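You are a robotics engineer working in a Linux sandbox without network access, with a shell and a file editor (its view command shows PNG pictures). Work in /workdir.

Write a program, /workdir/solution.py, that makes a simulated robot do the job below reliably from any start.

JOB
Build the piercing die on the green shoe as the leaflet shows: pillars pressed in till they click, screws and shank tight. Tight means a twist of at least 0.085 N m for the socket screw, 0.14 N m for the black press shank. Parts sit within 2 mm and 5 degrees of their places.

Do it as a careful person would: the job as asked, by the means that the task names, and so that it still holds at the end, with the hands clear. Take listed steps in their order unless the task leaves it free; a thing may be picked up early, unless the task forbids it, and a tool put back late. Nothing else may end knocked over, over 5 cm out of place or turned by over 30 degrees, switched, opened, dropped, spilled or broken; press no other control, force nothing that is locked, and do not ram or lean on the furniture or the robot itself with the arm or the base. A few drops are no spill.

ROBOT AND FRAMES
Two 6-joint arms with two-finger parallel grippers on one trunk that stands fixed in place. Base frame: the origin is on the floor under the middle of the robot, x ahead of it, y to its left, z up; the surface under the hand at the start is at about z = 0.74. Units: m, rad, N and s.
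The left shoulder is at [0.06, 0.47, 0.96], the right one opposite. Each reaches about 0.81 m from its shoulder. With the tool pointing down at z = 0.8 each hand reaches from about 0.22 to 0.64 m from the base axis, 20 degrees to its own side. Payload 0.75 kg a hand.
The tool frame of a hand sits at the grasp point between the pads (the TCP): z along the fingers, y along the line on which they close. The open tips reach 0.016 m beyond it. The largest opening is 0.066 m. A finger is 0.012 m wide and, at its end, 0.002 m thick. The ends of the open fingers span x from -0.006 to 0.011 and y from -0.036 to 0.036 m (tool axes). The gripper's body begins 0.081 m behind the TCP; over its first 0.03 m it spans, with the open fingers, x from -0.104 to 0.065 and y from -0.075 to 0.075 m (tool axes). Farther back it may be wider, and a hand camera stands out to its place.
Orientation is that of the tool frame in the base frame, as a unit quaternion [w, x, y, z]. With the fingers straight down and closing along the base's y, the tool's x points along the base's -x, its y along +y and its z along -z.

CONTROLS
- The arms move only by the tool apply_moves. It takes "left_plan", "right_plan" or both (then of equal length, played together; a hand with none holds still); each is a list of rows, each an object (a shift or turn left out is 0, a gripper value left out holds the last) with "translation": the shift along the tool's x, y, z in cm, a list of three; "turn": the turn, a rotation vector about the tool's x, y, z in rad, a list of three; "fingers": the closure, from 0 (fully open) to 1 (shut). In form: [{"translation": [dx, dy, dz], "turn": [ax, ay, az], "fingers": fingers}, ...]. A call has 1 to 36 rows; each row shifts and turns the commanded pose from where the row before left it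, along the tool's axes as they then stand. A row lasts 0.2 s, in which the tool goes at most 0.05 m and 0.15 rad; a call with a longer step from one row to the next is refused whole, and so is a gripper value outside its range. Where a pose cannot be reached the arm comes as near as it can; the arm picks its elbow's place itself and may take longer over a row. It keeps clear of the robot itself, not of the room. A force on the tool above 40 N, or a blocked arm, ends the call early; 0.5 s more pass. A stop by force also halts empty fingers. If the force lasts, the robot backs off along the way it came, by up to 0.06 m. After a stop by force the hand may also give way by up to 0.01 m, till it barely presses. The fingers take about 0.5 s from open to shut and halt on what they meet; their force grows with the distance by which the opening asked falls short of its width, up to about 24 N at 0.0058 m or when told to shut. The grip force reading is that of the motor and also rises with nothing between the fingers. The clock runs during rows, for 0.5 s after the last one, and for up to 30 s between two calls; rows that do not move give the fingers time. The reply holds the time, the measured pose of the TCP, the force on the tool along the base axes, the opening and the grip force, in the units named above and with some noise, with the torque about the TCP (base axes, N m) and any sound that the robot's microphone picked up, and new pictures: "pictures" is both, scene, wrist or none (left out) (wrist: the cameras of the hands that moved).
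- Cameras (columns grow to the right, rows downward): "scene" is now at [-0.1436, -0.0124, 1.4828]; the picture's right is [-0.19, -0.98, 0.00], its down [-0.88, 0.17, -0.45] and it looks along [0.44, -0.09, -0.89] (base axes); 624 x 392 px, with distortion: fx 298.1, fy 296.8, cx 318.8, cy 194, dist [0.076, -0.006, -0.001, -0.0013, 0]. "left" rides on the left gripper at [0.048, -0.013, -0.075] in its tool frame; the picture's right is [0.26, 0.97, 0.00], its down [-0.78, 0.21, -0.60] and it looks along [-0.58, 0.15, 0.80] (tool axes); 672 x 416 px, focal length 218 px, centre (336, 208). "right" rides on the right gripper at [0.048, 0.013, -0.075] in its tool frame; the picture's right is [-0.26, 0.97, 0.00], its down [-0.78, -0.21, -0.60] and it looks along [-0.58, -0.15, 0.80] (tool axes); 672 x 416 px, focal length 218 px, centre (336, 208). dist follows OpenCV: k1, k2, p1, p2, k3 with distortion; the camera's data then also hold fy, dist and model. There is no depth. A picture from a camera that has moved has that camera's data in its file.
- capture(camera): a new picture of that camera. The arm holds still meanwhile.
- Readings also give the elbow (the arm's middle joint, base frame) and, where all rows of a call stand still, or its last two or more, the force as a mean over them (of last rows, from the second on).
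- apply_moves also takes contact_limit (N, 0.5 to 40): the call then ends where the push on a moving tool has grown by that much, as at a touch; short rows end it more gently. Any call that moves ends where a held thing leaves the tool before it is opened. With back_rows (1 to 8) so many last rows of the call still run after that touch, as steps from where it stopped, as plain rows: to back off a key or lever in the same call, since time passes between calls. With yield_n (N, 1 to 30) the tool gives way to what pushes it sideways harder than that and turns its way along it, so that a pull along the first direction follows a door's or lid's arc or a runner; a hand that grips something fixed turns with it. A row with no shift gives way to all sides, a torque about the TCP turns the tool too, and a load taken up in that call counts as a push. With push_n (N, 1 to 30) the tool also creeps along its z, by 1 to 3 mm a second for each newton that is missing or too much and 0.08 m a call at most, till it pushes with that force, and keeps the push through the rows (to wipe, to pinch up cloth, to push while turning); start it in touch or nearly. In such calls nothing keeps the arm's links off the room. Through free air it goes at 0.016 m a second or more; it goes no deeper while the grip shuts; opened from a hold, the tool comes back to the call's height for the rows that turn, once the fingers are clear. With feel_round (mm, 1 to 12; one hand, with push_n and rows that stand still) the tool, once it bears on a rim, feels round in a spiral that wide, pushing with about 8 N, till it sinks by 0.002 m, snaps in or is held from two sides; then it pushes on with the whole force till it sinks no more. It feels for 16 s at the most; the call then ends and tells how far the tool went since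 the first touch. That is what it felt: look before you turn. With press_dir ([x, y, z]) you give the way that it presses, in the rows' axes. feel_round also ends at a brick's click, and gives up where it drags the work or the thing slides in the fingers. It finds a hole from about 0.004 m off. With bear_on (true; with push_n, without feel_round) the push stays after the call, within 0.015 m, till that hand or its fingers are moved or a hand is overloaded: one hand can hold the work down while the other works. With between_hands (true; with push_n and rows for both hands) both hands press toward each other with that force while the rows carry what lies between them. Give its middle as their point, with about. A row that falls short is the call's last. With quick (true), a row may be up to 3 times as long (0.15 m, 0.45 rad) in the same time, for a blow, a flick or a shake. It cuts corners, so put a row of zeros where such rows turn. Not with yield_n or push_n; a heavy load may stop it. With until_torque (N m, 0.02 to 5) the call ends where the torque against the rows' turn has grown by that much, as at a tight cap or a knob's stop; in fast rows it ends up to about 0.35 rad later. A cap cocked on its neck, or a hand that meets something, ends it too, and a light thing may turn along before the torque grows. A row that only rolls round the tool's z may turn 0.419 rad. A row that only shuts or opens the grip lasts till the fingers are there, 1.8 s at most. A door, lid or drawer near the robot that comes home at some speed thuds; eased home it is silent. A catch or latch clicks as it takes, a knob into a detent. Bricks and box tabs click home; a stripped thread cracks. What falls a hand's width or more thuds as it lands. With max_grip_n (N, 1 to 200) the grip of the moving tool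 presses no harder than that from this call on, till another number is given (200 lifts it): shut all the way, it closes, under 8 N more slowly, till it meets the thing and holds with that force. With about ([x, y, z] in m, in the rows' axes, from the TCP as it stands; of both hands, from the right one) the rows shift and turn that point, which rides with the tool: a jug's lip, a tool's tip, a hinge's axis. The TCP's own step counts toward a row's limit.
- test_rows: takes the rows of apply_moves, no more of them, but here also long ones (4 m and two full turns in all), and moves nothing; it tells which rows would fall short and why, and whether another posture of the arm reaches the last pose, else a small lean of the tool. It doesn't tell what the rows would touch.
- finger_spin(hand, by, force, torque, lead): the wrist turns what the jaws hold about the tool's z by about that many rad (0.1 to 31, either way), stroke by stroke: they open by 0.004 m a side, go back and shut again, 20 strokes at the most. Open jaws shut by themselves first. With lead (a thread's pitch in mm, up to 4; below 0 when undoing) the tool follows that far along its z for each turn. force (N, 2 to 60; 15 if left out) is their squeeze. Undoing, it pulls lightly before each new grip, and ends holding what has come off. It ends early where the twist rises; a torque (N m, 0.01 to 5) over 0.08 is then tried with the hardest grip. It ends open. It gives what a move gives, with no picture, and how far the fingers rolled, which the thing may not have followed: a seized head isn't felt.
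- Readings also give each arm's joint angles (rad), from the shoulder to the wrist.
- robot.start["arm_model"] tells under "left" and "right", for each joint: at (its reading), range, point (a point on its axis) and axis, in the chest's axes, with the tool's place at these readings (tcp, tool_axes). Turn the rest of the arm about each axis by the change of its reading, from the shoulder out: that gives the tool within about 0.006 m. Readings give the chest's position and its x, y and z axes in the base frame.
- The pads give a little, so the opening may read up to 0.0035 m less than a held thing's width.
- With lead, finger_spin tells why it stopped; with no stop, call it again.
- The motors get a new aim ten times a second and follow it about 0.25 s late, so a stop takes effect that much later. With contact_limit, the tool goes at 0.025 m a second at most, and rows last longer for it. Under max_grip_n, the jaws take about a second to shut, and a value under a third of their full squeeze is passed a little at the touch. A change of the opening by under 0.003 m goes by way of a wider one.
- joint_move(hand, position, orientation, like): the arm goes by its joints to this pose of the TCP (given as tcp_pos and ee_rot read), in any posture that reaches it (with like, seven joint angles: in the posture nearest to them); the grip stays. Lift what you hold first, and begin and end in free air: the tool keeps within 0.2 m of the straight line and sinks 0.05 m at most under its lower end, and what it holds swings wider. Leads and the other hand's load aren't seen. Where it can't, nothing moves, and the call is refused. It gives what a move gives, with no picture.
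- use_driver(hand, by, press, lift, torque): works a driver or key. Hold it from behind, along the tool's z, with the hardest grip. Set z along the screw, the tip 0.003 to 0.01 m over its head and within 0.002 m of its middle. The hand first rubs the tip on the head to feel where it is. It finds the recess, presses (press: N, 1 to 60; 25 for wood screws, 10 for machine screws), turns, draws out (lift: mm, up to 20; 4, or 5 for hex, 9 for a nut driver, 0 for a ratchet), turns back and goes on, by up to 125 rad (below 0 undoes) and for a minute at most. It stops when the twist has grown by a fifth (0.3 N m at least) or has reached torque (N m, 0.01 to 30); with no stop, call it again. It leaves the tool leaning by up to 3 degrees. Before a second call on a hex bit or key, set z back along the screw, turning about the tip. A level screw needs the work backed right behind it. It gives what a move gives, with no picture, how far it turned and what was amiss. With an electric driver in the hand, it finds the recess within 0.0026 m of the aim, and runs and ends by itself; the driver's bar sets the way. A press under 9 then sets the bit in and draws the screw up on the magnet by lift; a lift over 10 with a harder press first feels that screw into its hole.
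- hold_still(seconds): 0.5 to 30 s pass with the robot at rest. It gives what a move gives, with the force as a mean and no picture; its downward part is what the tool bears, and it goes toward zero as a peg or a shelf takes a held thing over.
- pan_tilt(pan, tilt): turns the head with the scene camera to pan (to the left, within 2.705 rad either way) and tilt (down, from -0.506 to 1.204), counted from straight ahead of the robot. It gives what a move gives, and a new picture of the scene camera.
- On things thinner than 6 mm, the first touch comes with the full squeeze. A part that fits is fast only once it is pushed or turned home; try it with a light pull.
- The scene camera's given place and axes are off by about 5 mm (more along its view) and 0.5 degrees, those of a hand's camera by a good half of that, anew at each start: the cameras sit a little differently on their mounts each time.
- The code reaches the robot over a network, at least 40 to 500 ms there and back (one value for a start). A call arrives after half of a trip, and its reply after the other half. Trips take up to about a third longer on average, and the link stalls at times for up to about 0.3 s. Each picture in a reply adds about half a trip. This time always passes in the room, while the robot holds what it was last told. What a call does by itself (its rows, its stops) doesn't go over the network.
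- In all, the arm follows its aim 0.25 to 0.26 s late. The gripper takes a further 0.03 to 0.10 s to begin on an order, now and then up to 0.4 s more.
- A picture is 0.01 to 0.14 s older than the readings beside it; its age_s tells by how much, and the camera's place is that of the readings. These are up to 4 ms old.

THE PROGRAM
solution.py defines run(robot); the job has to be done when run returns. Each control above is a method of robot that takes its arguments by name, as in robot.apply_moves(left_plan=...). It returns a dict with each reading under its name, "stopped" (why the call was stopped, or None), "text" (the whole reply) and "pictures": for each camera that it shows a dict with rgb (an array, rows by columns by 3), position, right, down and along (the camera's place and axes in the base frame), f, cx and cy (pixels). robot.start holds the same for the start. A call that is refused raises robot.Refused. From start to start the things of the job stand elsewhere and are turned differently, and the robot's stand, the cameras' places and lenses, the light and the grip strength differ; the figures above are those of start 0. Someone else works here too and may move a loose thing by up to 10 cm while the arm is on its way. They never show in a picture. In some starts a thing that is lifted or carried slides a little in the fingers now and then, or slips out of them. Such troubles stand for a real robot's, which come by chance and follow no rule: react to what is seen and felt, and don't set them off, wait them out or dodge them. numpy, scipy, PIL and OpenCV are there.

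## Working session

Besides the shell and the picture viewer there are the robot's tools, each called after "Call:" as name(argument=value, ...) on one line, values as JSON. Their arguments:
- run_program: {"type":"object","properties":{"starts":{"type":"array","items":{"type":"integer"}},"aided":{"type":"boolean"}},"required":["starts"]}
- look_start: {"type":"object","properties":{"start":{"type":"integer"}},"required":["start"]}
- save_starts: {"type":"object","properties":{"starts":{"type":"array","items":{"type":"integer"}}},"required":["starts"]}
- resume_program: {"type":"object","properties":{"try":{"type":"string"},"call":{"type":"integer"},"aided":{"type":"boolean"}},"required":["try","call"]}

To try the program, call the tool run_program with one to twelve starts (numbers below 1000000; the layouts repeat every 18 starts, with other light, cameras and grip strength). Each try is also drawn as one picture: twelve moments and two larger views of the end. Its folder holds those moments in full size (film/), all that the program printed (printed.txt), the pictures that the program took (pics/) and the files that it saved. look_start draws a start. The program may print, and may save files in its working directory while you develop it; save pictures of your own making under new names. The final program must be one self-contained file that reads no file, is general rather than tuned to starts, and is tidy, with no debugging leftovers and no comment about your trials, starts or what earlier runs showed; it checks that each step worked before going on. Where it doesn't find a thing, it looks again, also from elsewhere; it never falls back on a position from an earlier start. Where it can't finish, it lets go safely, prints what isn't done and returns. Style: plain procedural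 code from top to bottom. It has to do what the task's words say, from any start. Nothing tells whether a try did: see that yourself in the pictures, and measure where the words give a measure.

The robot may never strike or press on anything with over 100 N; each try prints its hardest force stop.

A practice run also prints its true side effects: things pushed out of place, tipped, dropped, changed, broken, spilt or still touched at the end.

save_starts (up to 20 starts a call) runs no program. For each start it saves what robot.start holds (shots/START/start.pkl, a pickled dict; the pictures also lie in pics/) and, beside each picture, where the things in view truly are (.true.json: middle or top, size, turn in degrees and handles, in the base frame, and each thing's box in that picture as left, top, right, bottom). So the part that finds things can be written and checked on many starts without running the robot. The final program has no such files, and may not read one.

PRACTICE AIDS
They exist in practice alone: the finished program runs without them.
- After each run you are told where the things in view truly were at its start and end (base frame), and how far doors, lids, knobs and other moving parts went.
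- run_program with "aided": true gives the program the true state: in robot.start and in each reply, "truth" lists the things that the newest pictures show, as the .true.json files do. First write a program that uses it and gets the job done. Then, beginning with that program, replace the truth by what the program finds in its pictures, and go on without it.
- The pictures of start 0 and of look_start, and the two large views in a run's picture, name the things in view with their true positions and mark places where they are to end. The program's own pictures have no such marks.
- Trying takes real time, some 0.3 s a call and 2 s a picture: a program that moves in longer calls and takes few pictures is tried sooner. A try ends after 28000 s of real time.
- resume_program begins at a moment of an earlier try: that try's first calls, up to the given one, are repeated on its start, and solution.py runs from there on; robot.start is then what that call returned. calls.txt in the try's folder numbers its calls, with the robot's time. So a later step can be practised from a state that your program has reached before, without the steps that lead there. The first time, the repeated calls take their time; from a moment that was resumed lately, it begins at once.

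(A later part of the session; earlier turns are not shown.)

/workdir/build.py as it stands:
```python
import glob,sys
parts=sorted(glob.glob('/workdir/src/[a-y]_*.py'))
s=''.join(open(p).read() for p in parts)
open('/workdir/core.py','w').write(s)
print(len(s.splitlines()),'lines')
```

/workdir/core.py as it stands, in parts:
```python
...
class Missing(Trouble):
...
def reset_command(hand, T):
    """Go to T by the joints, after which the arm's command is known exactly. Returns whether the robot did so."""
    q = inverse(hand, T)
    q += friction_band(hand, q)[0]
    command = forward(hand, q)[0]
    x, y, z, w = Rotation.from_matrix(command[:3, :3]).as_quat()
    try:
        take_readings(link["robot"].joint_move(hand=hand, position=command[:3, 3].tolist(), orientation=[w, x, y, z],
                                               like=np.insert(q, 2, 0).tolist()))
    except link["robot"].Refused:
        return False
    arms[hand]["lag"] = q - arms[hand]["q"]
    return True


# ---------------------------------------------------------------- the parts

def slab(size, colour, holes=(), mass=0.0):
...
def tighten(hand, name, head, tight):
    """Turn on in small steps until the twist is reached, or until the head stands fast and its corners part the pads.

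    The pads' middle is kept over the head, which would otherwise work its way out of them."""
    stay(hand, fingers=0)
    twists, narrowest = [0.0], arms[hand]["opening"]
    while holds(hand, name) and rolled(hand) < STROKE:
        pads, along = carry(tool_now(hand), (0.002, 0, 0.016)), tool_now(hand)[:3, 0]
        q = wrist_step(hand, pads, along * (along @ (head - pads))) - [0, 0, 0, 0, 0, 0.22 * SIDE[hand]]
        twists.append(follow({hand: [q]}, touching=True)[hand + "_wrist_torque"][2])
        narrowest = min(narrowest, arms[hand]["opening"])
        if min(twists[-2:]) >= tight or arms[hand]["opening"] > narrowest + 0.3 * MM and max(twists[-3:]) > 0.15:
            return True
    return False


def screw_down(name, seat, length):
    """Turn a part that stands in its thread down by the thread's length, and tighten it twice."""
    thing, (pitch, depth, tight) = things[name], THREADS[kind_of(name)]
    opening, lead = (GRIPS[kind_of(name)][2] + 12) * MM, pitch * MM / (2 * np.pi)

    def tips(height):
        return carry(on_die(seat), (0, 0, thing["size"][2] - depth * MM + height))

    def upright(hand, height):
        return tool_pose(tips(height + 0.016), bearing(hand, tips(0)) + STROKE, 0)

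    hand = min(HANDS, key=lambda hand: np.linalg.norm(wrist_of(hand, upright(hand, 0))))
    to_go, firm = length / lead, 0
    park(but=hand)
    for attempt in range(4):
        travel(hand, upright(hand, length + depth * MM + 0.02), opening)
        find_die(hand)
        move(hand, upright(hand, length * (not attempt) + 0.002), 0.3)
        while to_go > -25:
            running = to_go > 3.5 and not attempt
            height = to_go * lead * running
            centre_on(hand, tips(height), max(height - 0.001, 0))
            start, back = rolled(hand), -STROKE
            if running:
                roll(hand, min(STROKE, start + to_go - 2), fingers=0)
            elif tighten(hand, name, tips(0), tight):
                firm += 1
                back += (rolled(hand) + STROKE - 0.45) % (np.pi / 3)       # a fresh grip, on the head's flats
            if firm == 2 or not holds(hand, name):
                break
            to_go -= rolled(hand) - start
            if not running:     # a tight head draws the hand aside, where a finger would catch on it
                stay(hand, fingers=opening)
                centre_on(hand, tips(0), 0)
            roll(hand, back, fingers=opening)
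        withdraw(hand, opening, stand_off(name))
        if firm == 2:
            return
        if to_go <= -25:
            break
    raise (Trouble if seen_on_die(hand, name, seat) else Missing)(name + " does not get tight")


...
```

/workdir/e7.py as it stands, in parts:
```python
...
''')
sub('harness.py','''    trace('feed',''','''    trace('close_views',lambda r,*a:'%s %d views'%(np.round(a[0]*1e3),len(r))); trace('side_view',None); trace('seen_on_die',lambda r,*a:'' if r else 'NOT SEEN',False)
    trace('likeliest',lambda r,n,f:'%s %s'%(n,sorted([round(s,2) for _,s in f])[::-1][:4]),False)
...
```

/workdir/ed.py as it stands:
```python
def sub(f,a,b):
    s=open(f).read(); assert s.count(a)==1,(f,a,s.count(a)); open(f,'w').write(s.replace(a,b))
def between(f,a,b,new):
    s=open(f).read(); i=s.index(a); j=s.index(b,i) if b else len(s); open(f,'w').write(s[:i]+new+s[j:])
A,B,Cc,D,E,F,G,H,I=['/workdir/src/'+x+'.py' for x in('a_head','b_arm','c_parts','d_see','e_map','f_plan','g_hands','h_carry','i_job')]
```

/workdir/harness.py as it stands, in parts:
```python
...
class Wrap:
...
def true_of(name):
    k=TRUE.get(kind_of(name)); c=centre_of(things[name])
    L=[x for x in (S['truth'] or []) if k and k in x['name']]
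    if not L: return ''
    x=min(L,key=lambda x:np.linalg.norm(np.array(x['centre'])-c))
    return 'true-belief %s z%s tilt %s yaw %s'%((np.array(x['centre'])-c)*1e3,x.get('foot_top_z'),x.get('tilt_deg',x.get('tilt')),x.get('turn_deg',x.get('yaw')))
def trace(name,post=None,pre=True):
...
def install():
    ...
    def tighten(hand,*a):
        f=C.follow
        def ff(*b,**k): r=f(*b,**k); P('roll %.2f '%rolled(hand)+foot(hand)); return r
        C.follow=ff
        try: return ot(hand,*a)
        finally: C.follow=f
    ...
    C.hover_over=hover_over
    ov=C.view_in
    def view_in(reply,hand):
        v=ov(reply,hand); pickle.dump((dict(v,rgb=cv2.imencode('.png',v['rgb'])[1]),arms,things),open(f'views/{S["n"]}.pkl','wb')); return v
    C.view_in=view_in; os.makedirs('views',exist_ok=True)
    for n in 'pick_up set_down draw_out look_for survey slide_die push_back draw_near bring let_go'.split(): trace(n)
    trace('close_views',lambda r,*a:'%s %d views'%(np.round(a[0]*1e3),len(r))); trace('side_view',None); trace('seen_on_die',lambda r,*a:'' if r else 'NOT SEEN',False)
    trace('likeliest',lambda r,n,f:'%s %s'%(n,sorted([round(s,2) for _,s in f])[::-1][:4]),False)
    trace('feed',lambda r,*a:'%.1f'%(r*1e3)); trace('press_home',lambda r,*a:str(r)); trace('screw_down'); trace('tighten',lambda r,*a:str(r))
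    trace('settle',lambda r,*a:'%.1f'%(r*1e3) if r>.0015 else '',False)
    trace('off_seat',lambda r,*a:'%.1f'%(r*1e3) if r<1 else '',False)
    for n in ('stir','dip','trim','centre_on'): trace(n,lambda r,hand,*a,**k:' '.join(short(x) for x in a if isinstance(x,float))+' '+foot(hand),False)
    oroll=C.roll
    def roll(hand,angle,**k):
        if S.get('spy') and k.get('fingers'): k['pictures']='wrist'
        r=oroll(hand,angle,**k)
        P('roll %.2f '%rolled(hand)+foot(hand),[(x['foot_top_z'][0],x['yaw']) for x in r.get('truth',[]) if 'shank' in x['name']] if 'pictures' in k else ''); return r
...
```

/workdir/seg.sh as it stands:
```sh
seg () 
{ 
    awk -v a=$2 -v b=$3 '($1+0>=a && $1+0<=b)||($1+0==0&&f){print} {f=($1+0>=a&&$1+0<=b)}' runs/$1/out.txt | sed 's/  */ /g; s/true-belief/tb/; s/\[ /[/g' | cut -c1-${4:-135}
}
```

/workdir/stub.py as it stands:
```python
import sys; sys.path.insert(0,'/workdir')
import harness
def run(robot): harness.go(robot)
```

Call:
resume_program(try="041_start161", call=217, aided=true)

```text
start 161: the program ran to its end; ended at 992 s after 268 calls; force stops 0; side effects: pd shoe was pushed out of place; picture: runs/042_start161/film.png
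truly, at the start (base frame, m): bright die plate middle [0.279, 0.141, 0.765], turned -68.0 degrees; black stripper plate middle [0.372, 0.179, 0.765], turned -68.0 degrees; red die spring middle [0.233, -0.309, 0.763], turned -171.0 degrees; red die spring middle [0.542, 0.034, 0.763], turned -15.0 degrees; piercing punch middle [0.503, 0.199, 0.777], turned -104.0 degrees; piercing punch middle [0.494, 0.164, 0.777], turned -104.0 degrees; piercing punch middle [0.485, 0.129, 0.777], turned -104.0 degrees; piercing punch middle [0.476, 0.094, 0.777], turned -104.0 degrees; grey punch plate middle [0.322, -0.285, 0.765], turned -93.0 degrees; blue pressure plate middle [0.412, -0.29, 0.765], turned -93.0 degrees; guide pillar middle [0.527, 0.296, 0.819], turned -104.0 degrees; socket screw middle [0.61, -0.087, 0.757], turned 164.0 degrees; guide pillar middle [0.514, 0.243, 0.819], turned -104.0 degrees; socket screw middle [0.252, -0.185, 0.757], turned 62.0 degrees; black press shank middle [0.562, -0.257, 0.765], turned -136.0 degrees; plate rest middle [0.326, 0.16, 0.75], turned -68.0 degrees
truly, at the end (base frame, m): bright die plate middle [0.35, -0.042, 0.767], turned 87.0 degrees; black stripper plate middle [0.35, -0.042, 0.778], turned -93.0 degrees; red die spring middle [0.233, -0.309, 0.763], turned -171.0 degrees; red die spring middle [0.542, 0.034, 0.763], turned -15.0 degrees; piercing punch middle [0.503, 0.199, 0.777], turned -104.0 degrees; piercing punch middle [0.494, 0.164, 0.777], turned -104.0 degrees; piercing punch middle [0.485, 0.129, 0.777], turned -104.0 degrees; piercing punch middle [0.476, 0.094, 0.777], turned -104.0 degrees; grey punch plate middle [0.322, -0.285, 0.765], turned -93.0 degrees; blue pressure plate middle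 [0.412, -0.29, 0.765], turned -93.0 degrees; guide pillar middle [0.527, 0.296, 0.819], turned -104.0 degrees; socket screw middle [0.326, -0.098, 0.772], turned -135.0 degrees; guide pillar middle [0.514, 0.243, 0.819], turned -104.0 degrees; green die shoe middle [0.35, -0.042, 0.762], turned -93.0 degrees; plate rest middle [0.367, -0.287, 0.75], turned -93.0 degrees; plate rest middle [0.326, 0.16, 0.75], turned -68.0 degrees
```

```bash
cd /workdir && . seg.sh; seg 042_start161 268 500 700 | grep -v "fit \|dip"
```

```text
 268 698 roll 2.59 [56.2 -21.3 46.1] tilt 0.5 F[-3. -2. -1.] tz-0.03 o8.4 
 269 703 roll -2.59 [56.3 -19.6 46.7] tilt 0.5 F[-1. 0. 1.] tz0.00 o22.2 
 270 704 = centre_on 0.1 [57.3 -20.6 46. ] tilt 0.7 F[4. 6. 0.] tz0.10 o22.2
 271 708 roll 2.02 [56.9 -21.7 45. ] tilt 0.6 F[4. 8. 0.] tz-0.01 o8.5 
 272 712 roll -2.59 [58.3 -21.4 44.9] tilt 0.9 F[2. 2. 1.] tz-0.06 o22.6 
 273 713 = centre_on [57.4 -21.7 45. ] tilt 0.6 F[4. 6. 0.] tz0.08 o22.6
 273 713 tighten right screw 1 [0.3 -0.1 0.8] 210.0
 274 714 roll -2.59 [57.6 -21.7 45. ] tilt 0.7 F[1. 2. 0.] tz0.07 o8.7
 275 716 roll -2.37 [57.6 -21.9 45. ] tilt 0.7 F[5. 6. 0.] tz0.07 o8.7
 276 717 roll -2.15 [57.7 -22.2 44.9] tilt 0.8 F[2. 3. -0.] tz0.08 o8.6
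 277 718 roll -1.93 [57.5 -22.3 44.9] tilt 0.8 F[2. 4. 1.] tz0.04 o8.6
 278 719 roll -1.72 [57.3 -22.3 44.9] tilt 0.7 F[3. 4. -0.] tz0.02 o8.6
 279 720 roll -1.50 [57.2 -22.3 44.9] tilt 0.7 F[4. 4. -0.] tz0.08 o8.6
 280 721 roll -1.28 [56.8 -22.2 45. ] tilt 0.7 F[3. 4. 0.] tz0.00 o8.6
 281 722 roll -1.07 [56.6 -22. 44.9] tilt 0.7 F[1. 0. 1.] tz0.10 o8.6
 282 724 roll -0.86 [56.4 -21.7 44.8] tilt 0.7 F[6. 8. 5.] tz0.13 o8.6
 283 725 roll -0.65 [56.2 -21.3 44.8] tilt 0.7 F[6. 7. 4.] tz0.07 o8.6
 284 726 roll -0.43 [56.2 -21.1 44.8] tilt 0.8 F[3. 2. 3.] tz0.10 o8.6
 285 727 roll -0.23 [56. -20.8 44.9] tilt 0.7 F[4. 3. 0.] tz0.10 o8.5
 286 728 roll -0.01 [55.9 -20.5 44.5] tilt 0.7 F[4. 3. 0.] tz0.14 o8.5
 287 730 roll 0.20 [55.9 -20. 44.6] tilt 0.6 F[0. -2. -1.] tz0.09 o8.8
 288 731 roll 0.41 [55.9 -19.4 44.3] tilt 0.5 F[7. 8. 4.] tz0.05 o8.8
 289 732 roll 0.62 [56.5 -19.6 44.6] tilt 0.6 F[4. 3. 2.] tz0.14 o8.9
 290 733 roll 0.84 [57. -19.2 44.2] tilt 0.3 F[-2. -3. 0.] tz0.02 o8.7
 291 734 roll 1.06 [57.5 -18.7 44.2] tilt 0.1 F[4. 4. 3.] tz0.01 o8.0
 292 735 roll 1.27 [57.8 -18.9 44.2] tilt 0.1 F[2. 0. -0.] tz0.14 o8.5
 293 736 roll 1.48 [57.9 -20.2 44.1] tilt 0.4 F[-4. -6. -0.] tz0.15 o8.7
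 294 738 roll 1.70 [58.3 -19.9 44.1] tilt 0.4 F[-2. -1. 0.] tz0.00 o8.8
 295 739 roll 1.92 [59. -19.7 44.1] tilt 0.5 F[2. 2. 2.] tz0.05 o8.6
 296 740 roll 2.14 [58.8 -20.4 44.6] tilt 0.5 F[-1. -2. 3.] tz0.09 o8.2
 297 741 roll 2.35 [59. -20.9 44.6] tilt 0.6 F[-4. -5. 0.] tz0.05 o8.3
 298 742 roll 2.56 [58.9 -21.1 44.5] tilt 0.7 F[2. 2. 0.] tz0.13 o8.9
 299 743 roll 2.77 [59.2 -21.5 44.5] tilt 0.8 F[-0. 2. 1.] tz0.12 o9.0
 299 743 = tighten False
 304 748 = centre_on [56.7 -20.4 45.3] tilt 0.3 F[5. 5. 2.] tz-0.01 o22.0
 305 752 roll -2.59 [57.4 -21.3 44.3] tilt 0.4 F[6. 7. 1.] tz-0.03 o21.8 
 305 752 = centre_on [57.4 -21.3 44.3] tilt 0.4 F[6. 7. 1.] tz-0.03 o21.8
 305 752 tighten right screw 1 [0.3 -0.1 0.8] 210.0
 306 754 roll -2.60 [57.3 -21.3 44.3] tilt 0.4 F[2. 2. 0.] tz0.07 o9.2
 307 755 roll -2.38 [57.8 -22. 44.5] tilt 0.5 F[0. -2. 0.] tz0.08 o9.3
 308 756 roll -2.16 [57.5 -22.9 44.3] tilt 0.7 F[2. 4. -0.] tz0.13 o9.1
 309 757 roll -1.95 [56.9 -23.9 44.5] tilt 0.9 F[-4. -3. 0.] tz0.14 o8.5
 310 758 roll -1.74 [56.4 -23.3 44.4] tilt 0.7 F[2. 3. 0.] tz0.08 o9.2
 311 760 roll -1.52 [56.5 -22.4 44.3] tilt 0.5 F[2. 5. 1.] tz-0.01 o9.3
 312 761 roll -1.30 [56. -22.7 44.4] tilt 0.6 F[-2. -1. -1.] tz0.13 o9.3
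 313 762 roll -1.09 [56. -22.1 44.4] tilt 0.5 F[2. 3. 0.] tz0.12 o8.6
 314 763 roll -0.88 [56. -21.8 44.2] tilt 0.7 F[4. 6. 2.] tz0.13 o8.5
 315 764 roll -0.68 [55.6 -21.6 44.3] tilt 0.7 F[1. -0. 2.] tz0.13 o8.6
 316 766 roll -0.46 [55.4 -21.2 44.9] tilt 0.7 F[-1. -2. -0.] tz0.15 o8.7
 317 767 roll -0.25 [55.4 -20.8 44.9] tilt 0.7 F[-2. -4. 1.] tz0.04 o8.7
 318 768 roll -0.04 [55.5 -20.5 44.7] tilt 0.7 F[1. -2. 0.] tz0.01 o8.7
 319 769 roll 0.18 [55.8 -20.1 44.8] tilt 0.6 F[-3. -8. 0.] tz0.06 o8.4
 320 770 roll 0.40 [56.2 -19.9 44.8] tilt 0.6 F[-3. -8. 0.] tz0.03 o8.8
 321 771 roll 0.61 [56.5 -19.1 44.7] tilt 0.2 F[2. -2. 1.] tz0.08 o8.9
 322 772 roll 0.83 [57.1 -19.7 44.8] tilt 0.2 F[-4. -6. 0.] tz0.09 o8.9
 323 774 roll 1.04 [57.5 -19.1 44.8] tilt 0.2 F[1. 0. 0.] tz-0.01 o8.7
 324 775 roll 1.26 [57.9 -18.8 44.8] tilt 0.4 F[-0. -2. 1.] tz0.05 o8.4
 325 776 roll 1.47 [58.2 -19.2 44.7] tilt 0.4 F[-1. -2. 0.] tz0.16 o8.6
 326 777 roll 1.68 [58.1 -20.4 44.7] tilt 0.5 F[-6. -8. 0.] tz0.12 o8.9
 326 777 = tighten True
 328 780 = centre_on [57.5 -21. 44.3] tilt 0.5 F[5. 6. 0.] tz0.07 o21.9
 329 783 roll -1.90 [57.1 -22. 44.3] tilt 0.8 F[-0. -1. 0.] tz0.06 o21.9 
 333 787 = centre_on [57.4 -21.2 45.8] tilt 0.8 F[-2. -2. -0.] tz0.03 o21.9
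 333 787 tighten right screw 1 [0.3 -0.1 0.8] 210.0
 334 788 roll -1.91 [57.5 -21.2 45.8] tilt 0.8 F[-2. -3. -1.] tz0.04 o8.1
 335 790 roll -1.70 [57.4 -22. 45.8] tilt 1.0 F[-2. -3. -1.] tz0.16 o8.9
 335 790 = tighten True
 338 796 AIR
 339 796 roll -1.99 [57.2 -20.5 88.2] tilt 1.1 F[5. 5. 0.] tz-0.06 o21.8 
 387 852 [[4, -3, -2], [-4, -6, -2], [5, 5, 5], [6, 7, 10], [0, 7, 6], [5, 5, 6], [4, 9, 6], [1, 2, 7], [-3, 2, -1], [1, 2, 2], [5, 8, 9], [3, 6, 6], [4, 1, 4], [2, 0, 1], [2, 4, 6], [-1, -3, 2]]
 391 862 = centre_on [56.9 -20.9 45. ] tilt 0.2 F[1. 2. 5.] tz-0.03 o21.8
 414 885 FINE 4 2/8.9 -1/8.9 6/8.9 12/8.8 1/8.8 1/8.7 1/8.8 11/8.7 9/8.4 7/8.4 3/8.4 4/8.4 8/8.4 13/8.3 11/8.3 10/8.3 12/8.3 14/7.4 7/4.1 7/3.2 9/3.2 14/3.2
 423 900 = centre_on [57.5 -20.5 45.4] tilt 0.1 F[-4. -5. 2.] tz0.01 o21.9
 446 923 FINE 3 19/9.0 16/9.1 17/9.1 14/9.1 13/9.0 12/9.0 11/9.0 9/8.9 4/8.9 7/8.7 9/8.5 10/8.5 9/8.5 10/8.4 5/8.4 14/8.4 17/8.5 16/8.6 17/9.1 18/9.1 16/9.2 4/9.2
 453 937 = centre_on [57.2 -20.9 44.1] tilt 0.1 F[2. 2. 14.] tz-0.04 o20.9
 476 959 FINE 5 7/8.7 6/8.7 12/8.8 7/8.8 9/8.8 8/9.1 7/9.1 1/9.1 -6/8.9 13/8.8 12/8.8 7/8.7 9/8.3 9/8.2 11/8.3 11/8.5 10/8.5 13/8.5 6/7.4 18/7.4 3/4.5 5/3.7
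 483 970 = centre_on [57.2 -21.4 44.2] tilt 0.2 F[1. 3. 8.] tz-0.06 o21.8
 484 984 # finger_spin None ['fingers rolled: 0.995', 'strokes: 1']
 484 984 SPIN 0.085 ['time_s: 984.5', 'fingers rolled: 0.995', 'strokes: 1']
 485 992 # finger_spin None ['fingers rolled: 0.995', 'strokes: 1']
 485 992 SPIN 0.12 ['time_s: 992.3', 'fingers rolled: 0.995', 'strokes: 1']
 485 992 == STATE until
 485 992 END cpu 3
```

```bash
cd /workdir && cat > e11.py <<'EOF'
from ed import *
sub(I,'''    The pads' middle is kept over the head, which would otherwise work its way out of them."""''','''    The pads' middle is kept over the head, which would otherwise work its way out of them.
    Returns the twist, or None if the head is still loose at the end of the stroke."""''')
sub(I,'''            return True
    return False


def screw_down''','''            return max(twists[-3:])
    return None


def screw_down''')
sub(I,'''    """Turn a part that stands in its thread down by the thread's length, and tighten it twice."""''','''    """Turn a part that stands in its thread down by the thread's length. Tighten it twice, with a weak grip more."""''')
sub(I,'''    to_go, firm = length / lead, 0
''','''    to_go, twists, firm = length / lead, [], False
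''')
sub(I,'''            elif tighten(hand, name, tips(0), tight):
                firm += 1
''','''            elif twist_now := tighten(hand, name, tips(0), tight):
                twists.append(twist_now)
                firm = len(twists) >= (2 if max(twists) >= tight else 4)
''')
sub(I,'if firm == 2 or not holds','if firm or not holds')
sub(I,'        if firm == 2:','        if firm:')
sub('harness.py',"trace('tighten',lambda r,*a:str(r))","trace('tighten',lambda r,*a:str(bool(r)))")
EOF
python e11.py && python build.py; . seg.sh; for s in 149 155 142; do grep -B9 "did not come" runs/041_start$s/out.txt | sed 's/  */ /g; s/true-belief/tb/' | cut -c1-140; done
```

```text
2035 lines
 590 1309 fit die s0.78 n740 [-0.1 -0.4 -0. ] tb [-2.8 4. 11. ] z
 590 1309 fit punch 3 s0.78 n43 [-0.1 -0.2 -0.4 -0.2 -0. -0. ] tb [-2.8 4.6 -0.1] z[0.778, 0.832] tilt 0 yaw -95.0
 590 1309 = off_seat 0.1
 590 1309 == STATE step 12 punch
 590 1309 bring punch 4 [-49.5 0. 38. ] 0.5 None
 590 1309 pick_up punch 4 left c5.6 lean 35
 593 1318 fit punch 4 s0.73 n48 [-1. 0.6 -0.1 0. -0. 0. ] tb [-4.4 7.6 0.1] z[0.75, 0.804] tilt 0 yaw -63.0
 593 1318 = settle 2.2
 598 1326 = holds NO 0.2
punch 4 did not come between the fingers
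 410 883 fit punch plate s0.89 n276 [-0.4 -0.5 0.7 -0.2 -0. -0.1] tb [-4.1 -1.2 -0.7] z[0.812, 0.822] tilt 0 yaw -92.0
 410 883 = off_seat 0.7
 410 883 = off_seat 0.7
 410 883 == STATE step 9 punch
 410 883 bring punch 4 [49.5 0. 38. ] 0.5 None
 410 883 pick_up punch 4 left c2.6 lean 20
 416 909 fit punch 4 s0.82 n48 [ 0.9 0.2 0. -0. 0. 0. ] tb [-4.1 -1.2 -0. ] z[0.75, 0.804] tilt 0 yaw -85.0
 420 916 = settle 4.6
 420 916 = holds NO 28.0
punch 4 did not come between the fingers
 508 1248 = off_seat 2.3
 508 1248 = off_seat 2.3
 508 1248 == STATE step 7 spring
 508 1248 bring spring 2 [83. 0. 26.] 0.0 None
 508 1248 pick_up spring 2 right c7.7 lean 50
 514 1273 fit spring 2 s0.76 n119 [ 1.4 0.1 -0.3 0.1 0. 0. ] tb [ 0.2 1. -0.2] z[0.74, 0.786] tilt 0 yaw -121.0
 516 1276 = settle 2.5
 520 1286 = settle 5.3
 520 1286 = holds NO 41.9
spring 2 did not come between the fingers
```

```bash
cd /workdir && n=$(grep -n "does not go in" runs/041_start159/out.txt | cut -d: -f1); m=$(grep -n "STATE step 9" runs/041_start159/out.txt | cut -d: -f1); sed -n "$m,$((n+32))p" runs/041_start159/out.txt | sed 's/  */ /g; s/true-belief/tb/; s/ tz.*//' | cut -c1-130 | grep -v "draw_out\|feed \(left\|right\)\|trim"
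```

```text
 472 1053 == STATE step 9 punch
 472 1053 bring punch 4 [49.5 0. 38. ] 0.5 None
 472 1053 pick_up punch 4 left c2.5 lean 20
 478 1079 fit punch 4 s0.85 n45 [-0.1 -0.3 -0. 0. -0. -0. ] tb [-3.7 3.3 0. ] z[0.75, 0.804] tilt 0 yaw -105.0
 484 1088 = move [-185.7 158.9 33. ] tilt 0.2 F[-1. 2. -8.]
 485 1090 = move [-186.7 159.5 54.5] tilt 0.3 F[ 1. 2. -8.]
 486 1091 held punch 4 0.65 0.64 0.63 [ 0.6 -0.2 -0.1 0. -0.4 0. ] tb [-4.4 3.7 0.1] z[0.795, 0.849] tilt 0 yaw -105.0
 486 1091 set_down left [49.5 0. 38.5] True
 489 1098 held punch 4 0.71 0.71 0.71 [ 0.2 -0.2 -0.1 0.1 -0.2 -0. ] tb [-2.7 1.8 -1.4] z[0.837, 0.892] tilt 1 yaw -132.0
 489 1098 fit die s0.79 n309 [ 0.4 -0.3 -0.2] tb [-3.1 2.1 11. ] z
 493 1103 = dip 5.8 [47.5 1.4 77.3] tilt 0.6 F[-5. 9. 0.]
 494 1104 = dip 4.0 [46.8 1.3 73.9] tilt 0.9 F[-5. 8. 2.]
 495 1106 = move [49.7 0.3 67.7] tilt 0.2 F[ 12. -22. -1.]
 496 1107 = move [49.7 0.2 59.6] tilt 0.3 F[ 2. -4. 6.]
 497 1108 = move [49.5 -0.4 50.9] tilt 0.2 F[ 1. -5. 5.]
 498 1110 = move [49.7 -0.1 44.7] tilt 0.2 F[-2. 2. 7.]
 499 1111 = move [51.1 0.7 44.3] tilt 0.4 F[ 2. -5. 14.]
 500 1116 = stir 2.0 2.5 [50.6 0.4 44.2] tilt 0.2 F[-4. 4. 7.]
 501 1117 = move [51.1 1.1 44. ] tilt 0.5 F[ 0. -3. 14.]
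 502 1123 = stir 2.5 2.5 [50.5 0.7 43.8] tilt 0.4 F[ 6. -12. 11.]
 503 1124 = move [50.6 0.9 43.8] tilt 0.3 F[ 2. -4. 13.]
 503 1124 = feed 5.3
 504 1126 = move [51.1 2.1 66.7] tilt 0.4 F[-0. 1. -7.]
 505 1127 = move [50.1 1.6 88.5] tilt 0.2 F[-0. -0. -8.]
 506 1129 = move [49.5 1.4 97. ] tilt 0.3 F[-0. 1. -7.]
 509 1134 held punch 4 0.69 0.69 0.68 [1.2 0.7 0. 1.1 0.1 0. ] tb [-3.5 2.7 -0.6] z[0.838, 0.893] tilt 5 yaw -135.0
 509 1134 fit die s0.77 n284 [ 0.1 0. -0.1] tb [-3.2 2.1 11. ] z
 513 1139 = dip 3.1 [52.4 3. 82.2] tilt 0.7 F[-1. 3. 5.]
 514 1142 = stir 1.5 2.5 [51.4 2.6 82.3] tilt 0.5 F[ 2. -3. 7.]
 515 1144 = dip 4.0 [52.1 2.9 82.2] tilt 0.6 F[ 2. -5. 8.]
 516 1148 = stir 2.0 2.5 [52.8 1.9 82. ] tilt 0.7 F[ 8. -16. 11.]
 517 1149 = dip 4.0 [54.4 2.1 80.9] tilt 1.0 F[-3. 4. 4.]
 517 1149 = feed 42.4
 518 1151 = move [52.8 3.4 96.3] tilt 0.7 F[ 0. -1. -8.]
 521 1156 held punch 4 0.62 0.66 0.71 [-5.4 8.9 3.8 -0. 9.8 -0.2] tb [-2. 0.8 -3.6] z[0.839, 0.895] tilt 11 yaw -137.0
 524 1163 held punch 4 0.68 0.67 0.67 [ 0.3 -0.6 -0.1 -0. -0.5 0. ] tb [-1.4 0.9 -3.6] z[0.84, 0.894] tilt 1 yaw -137.0
 524 1163 fit die s0.77 n267 [ 0.2 -0.5 -0. ] tb [-3.5 2.6 11. ] z
 528 1167 = dip 6.2 [45.3 -2. 75.9] tilt 0.8 F[-8. 16. -0.]
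 529 1168 = move [46.1 -1.1 65.6] tilt 0.6 F[-4. 6. 4.]
 530 1170 = move [46.8 -0.8 57.9] tilt 0.4 F[ 0. -1. 6.]
 531 1171 = move [46.9 -1.2 50. ] tilt 0.5 F[-2. 1. 5.]
 532 1172 = move [47.5 -1. 46.1] tilt 0.3 F[-4. 2. 8.]
 533 1174 = move [48.7 -0.5 45.7] tilt 0.2 F[-2. 3. 15.]
 534 1178 = stir 2.0 2.5 [48.6 -0.7 45.5] tilt 0.3 F[-2. 2. 7.]
 535 1179 = move [49. -0.2 45.4] tilt 0.4 F[-8. 14. 12.]
 536 1185 = stir 2.5 2.5 [49.2 -0. 45.1] tilt 0.5 F[ 2. -7. 12.]
 537 1187 = move [49.5 -0. 45.2] tilt 0.5 F[-4. 6. 14.]
 537 1187 = feed 6.7
 538 1188 = move [48.3 0.8 67.1] tilt 0.5 F[-0. 1. -8.]
 539 1190 = move [48.8 0.4 88.4] tilt 0.3 F[ 1. 2. -8.]
 540 1191 = move [49.9 0.2 98.1] tilt 0.4 F[ 2. -1. -7.]
 543 1196 held punch 4 0.54 0.67 0.67 [-1.8 3. 0.6 -0.2 3.5 -0. ] tb [-1.5 0.7 -3. ] z[0.837, 0.892] tilt 5 yaw -140.0
 543 1196 fit die s0.76 n273 [-0. -0. 0.1] tb [-3.5 2.6 11. ] z
 547 1201 = dip 5.3 [49.8 1.4 84.4] tilt 0.6 F[-3. 6. 6.]
 548 1204 = stir 1.5 2.5 [48.7 -0.1 80.7] tilt 0.2 F[-5. 10. 0.]
 549 1206 = dip 4.0 [48.6 -0.2 77.9] tilt 0.3 F[-0. 1. 3.]
 550 1207 = dip 4.0 [47.9 -0.7 74.6] tilt 0.7 F[-0. 2. 3.]
 551 1208 = move [49.1 0.5 67.6] tilt 0.1 F[-0. -2. 8.]
 552 1210 = move [49.5 0.3 59.4] tilt 0.1 F[ 2. -3. 5.]
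 553 1211 = move [50.2 0.5 56.6] tilt 0.4 F[-1. 3. 9.]
 554 1216 = stir 2.0 2.5 [48.9 -0.3 53.8] tilt 0.3 F[-5. 8. 2.]
 555 1217 = move [50.5 0.5 53.2] tilt 0.5 F[-10. 20. 11.]
 556 1223 = stir 2.5 2.5 [50.6 0.5 51.7] tilt 0.3 F[-8. 14. 7.]
 557 1224 = move [51.2 0.9 51.1] tilt 0.6 F[-2. 4. 14.]
 557 1224 = feed 12.6
 558 1225 = move [50.2 2.6 72.2] tilt 0.6 F[-1. -0. -8.]
 559 1227 = move [51.5 2.1 93.6] tilt 0.6 F[ 0. 0. -8.]
 562 1232 held punch 4 0.53 0.70 0.70 [-1.6 2.7 -0.2 -0.1 3. -0. ] tb [-1.7 0.7 -1.8] z[0.836, 0.891] tilt 6 yaw -143.0
 562 1232 fit die s0.77 n283 [0.3 0. 0.1] tb [-3.8 2.6 11. ] z
 565 1236 = dip 3.7 [50.8 1.3 77.3] tilt 0.4 F[-3. 7. 3.]
 566 1237 = dip 4.0 [50.6 1.3 72.8] tilt 0.6 F[-2. 6. 2.]
 567 1238 = move [53. 2.4 68.1] tilt 0.5 F[ 0. -3. 8.]
 568 1239 = move [54.7 3.3 65.7] tilt 1.0 F[-1. -1. 10.]
 569 1243 = stir 1.5 4.0 [54.2 2.8 63.8] tilt 0.9 F[-7. 8. 6.]
 570 1244 = move [54.5 2.7 62.3] tilt 0.9 F[-1. 0. 10.]
 571 1249 = stir 2.0 5.5 [54.3 2.4 60.4] tilt 0.9 F[-1. 2. 8.]
 572 1250 = move [54.4 2.5 60.1] tilt 0.9 F[-10. 19. 6.]
 572 1250 = feed 21.6
 573 1251 = move [55.1 3.2 82.2] tilt 1.1 F[-1. 1. -8.]
 574 1253 = move [54.9 3.5 98.4] tilt 1.2 F[ 0. 0. -8.]
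 577 1257 held punch 4 0.60 0.56 0.65 [-5.3 10. 1.5 0. 11.1 -0.1] tb [-1.4 -0.4 -2.7] z[0.839, 0.895] tilt 14 yaw -142.0
 580 1263 held punch 4 0.67 0.67 0.67 [ 0.5 -0.6 0.1 0.1 -0.6 0. ] tb [-1.6 0.4 -1.8] z[0.842, 0.896] tilt 2 yaw -142.0
 580 1263 fit die s0.74 n174 [ 0.1 -0.3 -0. ] tb [-3.9 2.9 11. ] z
 584 1268 = dip 6.3 [46. -0.8 80.3] tilt 0.2 F[-2. 0. 4.]
 585 1271 = stir 1.5 2.5 [46. 0.2 77.5] tilt 0.1 F[-0. 1. 3.]
 586 1272 = dip 4.0 [45.6 -0.1 74.6] tilt 0.3 F[-0. -1. 4.]
 587 1274 = move [46.3 -1.7 64.3] tilt 0.5 F[-1. 4. 5.]
 588 1275 = move [47.2 -1.9 57.6] tilt 0.2 F[ 1. -2. 6.]
 589 1276 = move [46.9 -1.9 50.3] tilt 0.3 F[-1. 1. 7.]
 590 1278 = move [46.9 -1.9 44.5] tilt 0.4 F[-4. 4. 9.]
 591 1279 = move [47.7 -1.5 44.2] tilt 0.1 F[-5. 9. 14.]
 592 1284 = stir 2.0 2.5 [47.5 -1.3 44.2] tilt 0.2 F[-4. 5. 10.]
 593 1285 = move [48.5 -1.7 44. ] tilt 0.4 F[-4. 9. 12.]
 594 1291 = stir 2.5 2.5 [47.9 -1.6 43.9] tilt 0.4 F[-5. 11. 8.]
 595 1292 = move [48.7 -1.4 43.8] tilt 0.2 F[-5. 10. 14.]
 595 1292 = feed 5.3
 596 1294 = move [48. -1.7 63.1] tilt 0.8 F[-0. 2. -9.]
 597 1296 = move [49.2 -0.2 87. ] tilt 0.2 F[ 1. -2. -8.]
 598 1297 = move [47.6 -1.3 96.1] tilt 0.6 F[ 3. -3. -7.]
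punch 4 does not go in
 598 1297 set_down left [513.8 148. 750. ] False
 601 1306 held punch 4 0.61 0.64 0.64 [-0.8 -0.3 0.4 0.1 0.7 0. ] tb [-3.6 5.3 -0.3] z[0.8, 0.855] tilt 4 yaw -40.0
 605 1311 = dip 5.8 [-187.9 156.5 36.8] tilt 0.2 F[-7. 7. 3.]
 606 1312 = dip 4.0 [-188. 155.6 33.1] tilt 0.2 F[-4. 3. 6.]
 607 1313 = move [-187. 156.2 25.3] tilt 0.2 F[-12. 11. 4.]
 608 1314 = move [-185.1 156.1 17.4] tilt 0.2 F[ 0. -4. 4.]
 609 1316 = move [-185.1 155.8 11.3] tilt 0.5 F[ 2. -6. 5.]
 610 1317 = move [-184.9 156.2 10.8] tilt 0.4 F[-11. 11. 4.]
 610 1317 = feed 0.8
 614 1322 fit punch 4 s0.71 n56 [ 0.7 -0.6 -0.1 0.1 0. -0. ] tb [-4.5 3.6 0.1] z[0.75, 0.804] tilt 4 yaw -41.0
 614 1322 pick_up punch 4 left c2.6 lean 20
 617 1331 fit punch 4 s0.80 n44 [ 0.9 1.5 0. -0. 0. 0. ] tb [-5.4 2.1 0.1] z[0.75, 0.804] tilt 4 yaw -41.0
 617 1331 = settle 2.2
 621 1338 = move [-188.8 157.8 33.2] tilt 0.2 F[-1. -0. -8.]
 622 1340 = move [-188.8 158.2 55.5] tilt 0.2 F[-0. 1. -8.]
 623 1341 held punch 4 0.62 0.67 0.67 [-1.7 -0.9 -0.2 -1.1 0.9 -0. ] tb [-4.7 2.8 0.1] z[0.796, 0.851] tilt 2 yaw -41.0
 623 1341 set_down left [49.5 0. 38.5] True
 626 1348 held punch 4 0.62 0.63 0.63 [ 1.4 0.7 -0.3 1.3 -0. 0. ] tb [-3. 1.9 -1.8] z[0.841, 0.895] tilt 3 yaw -68.0
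 626 1348 fit die s0.74 n293 [-0.6 0.2 0.2] tb [-3.3 2.8 11. ] z
 629 1352 = dip 6.7 [49.3 -0.1 80.8] tilt 0.4 F[ 2. -4. 5.]
 630 1355 = stir 1.5 2.5 [50.7 2.1 79.5] tilt 0.6 F[ 2. -2. 4.]
 631 1356 = dip 4.0 [50.5 1.8 77. ] tilt 0.4 F[-5. 9. 1.]
 632 1358 = move [49.4 0.9 70.4] tilt 0.3 F[ 2. -4. 6.]
 633 1359 = move [49.4 1. 63.3] tilt 0.1 F[1. 0. 5.]
 634 1360 = move [49.2 0.8 56.4] tilt 0.2 F[ 2. -2. 5.]
 635 1362 = move [49.1 0.3 50.9] tilt 0.2 F[ 2. -2. 6.]
 636 1363 = move [49.1 0.5 44.4] tilt 0.2 F[1. 1. 6.]
```

```bash
cd /workdir && awk 'length>120{print FILENAME": "FNR}' core.py; cp core.py v/core_043.py; cp stub.py solution.py
```

```text
(no output)
```

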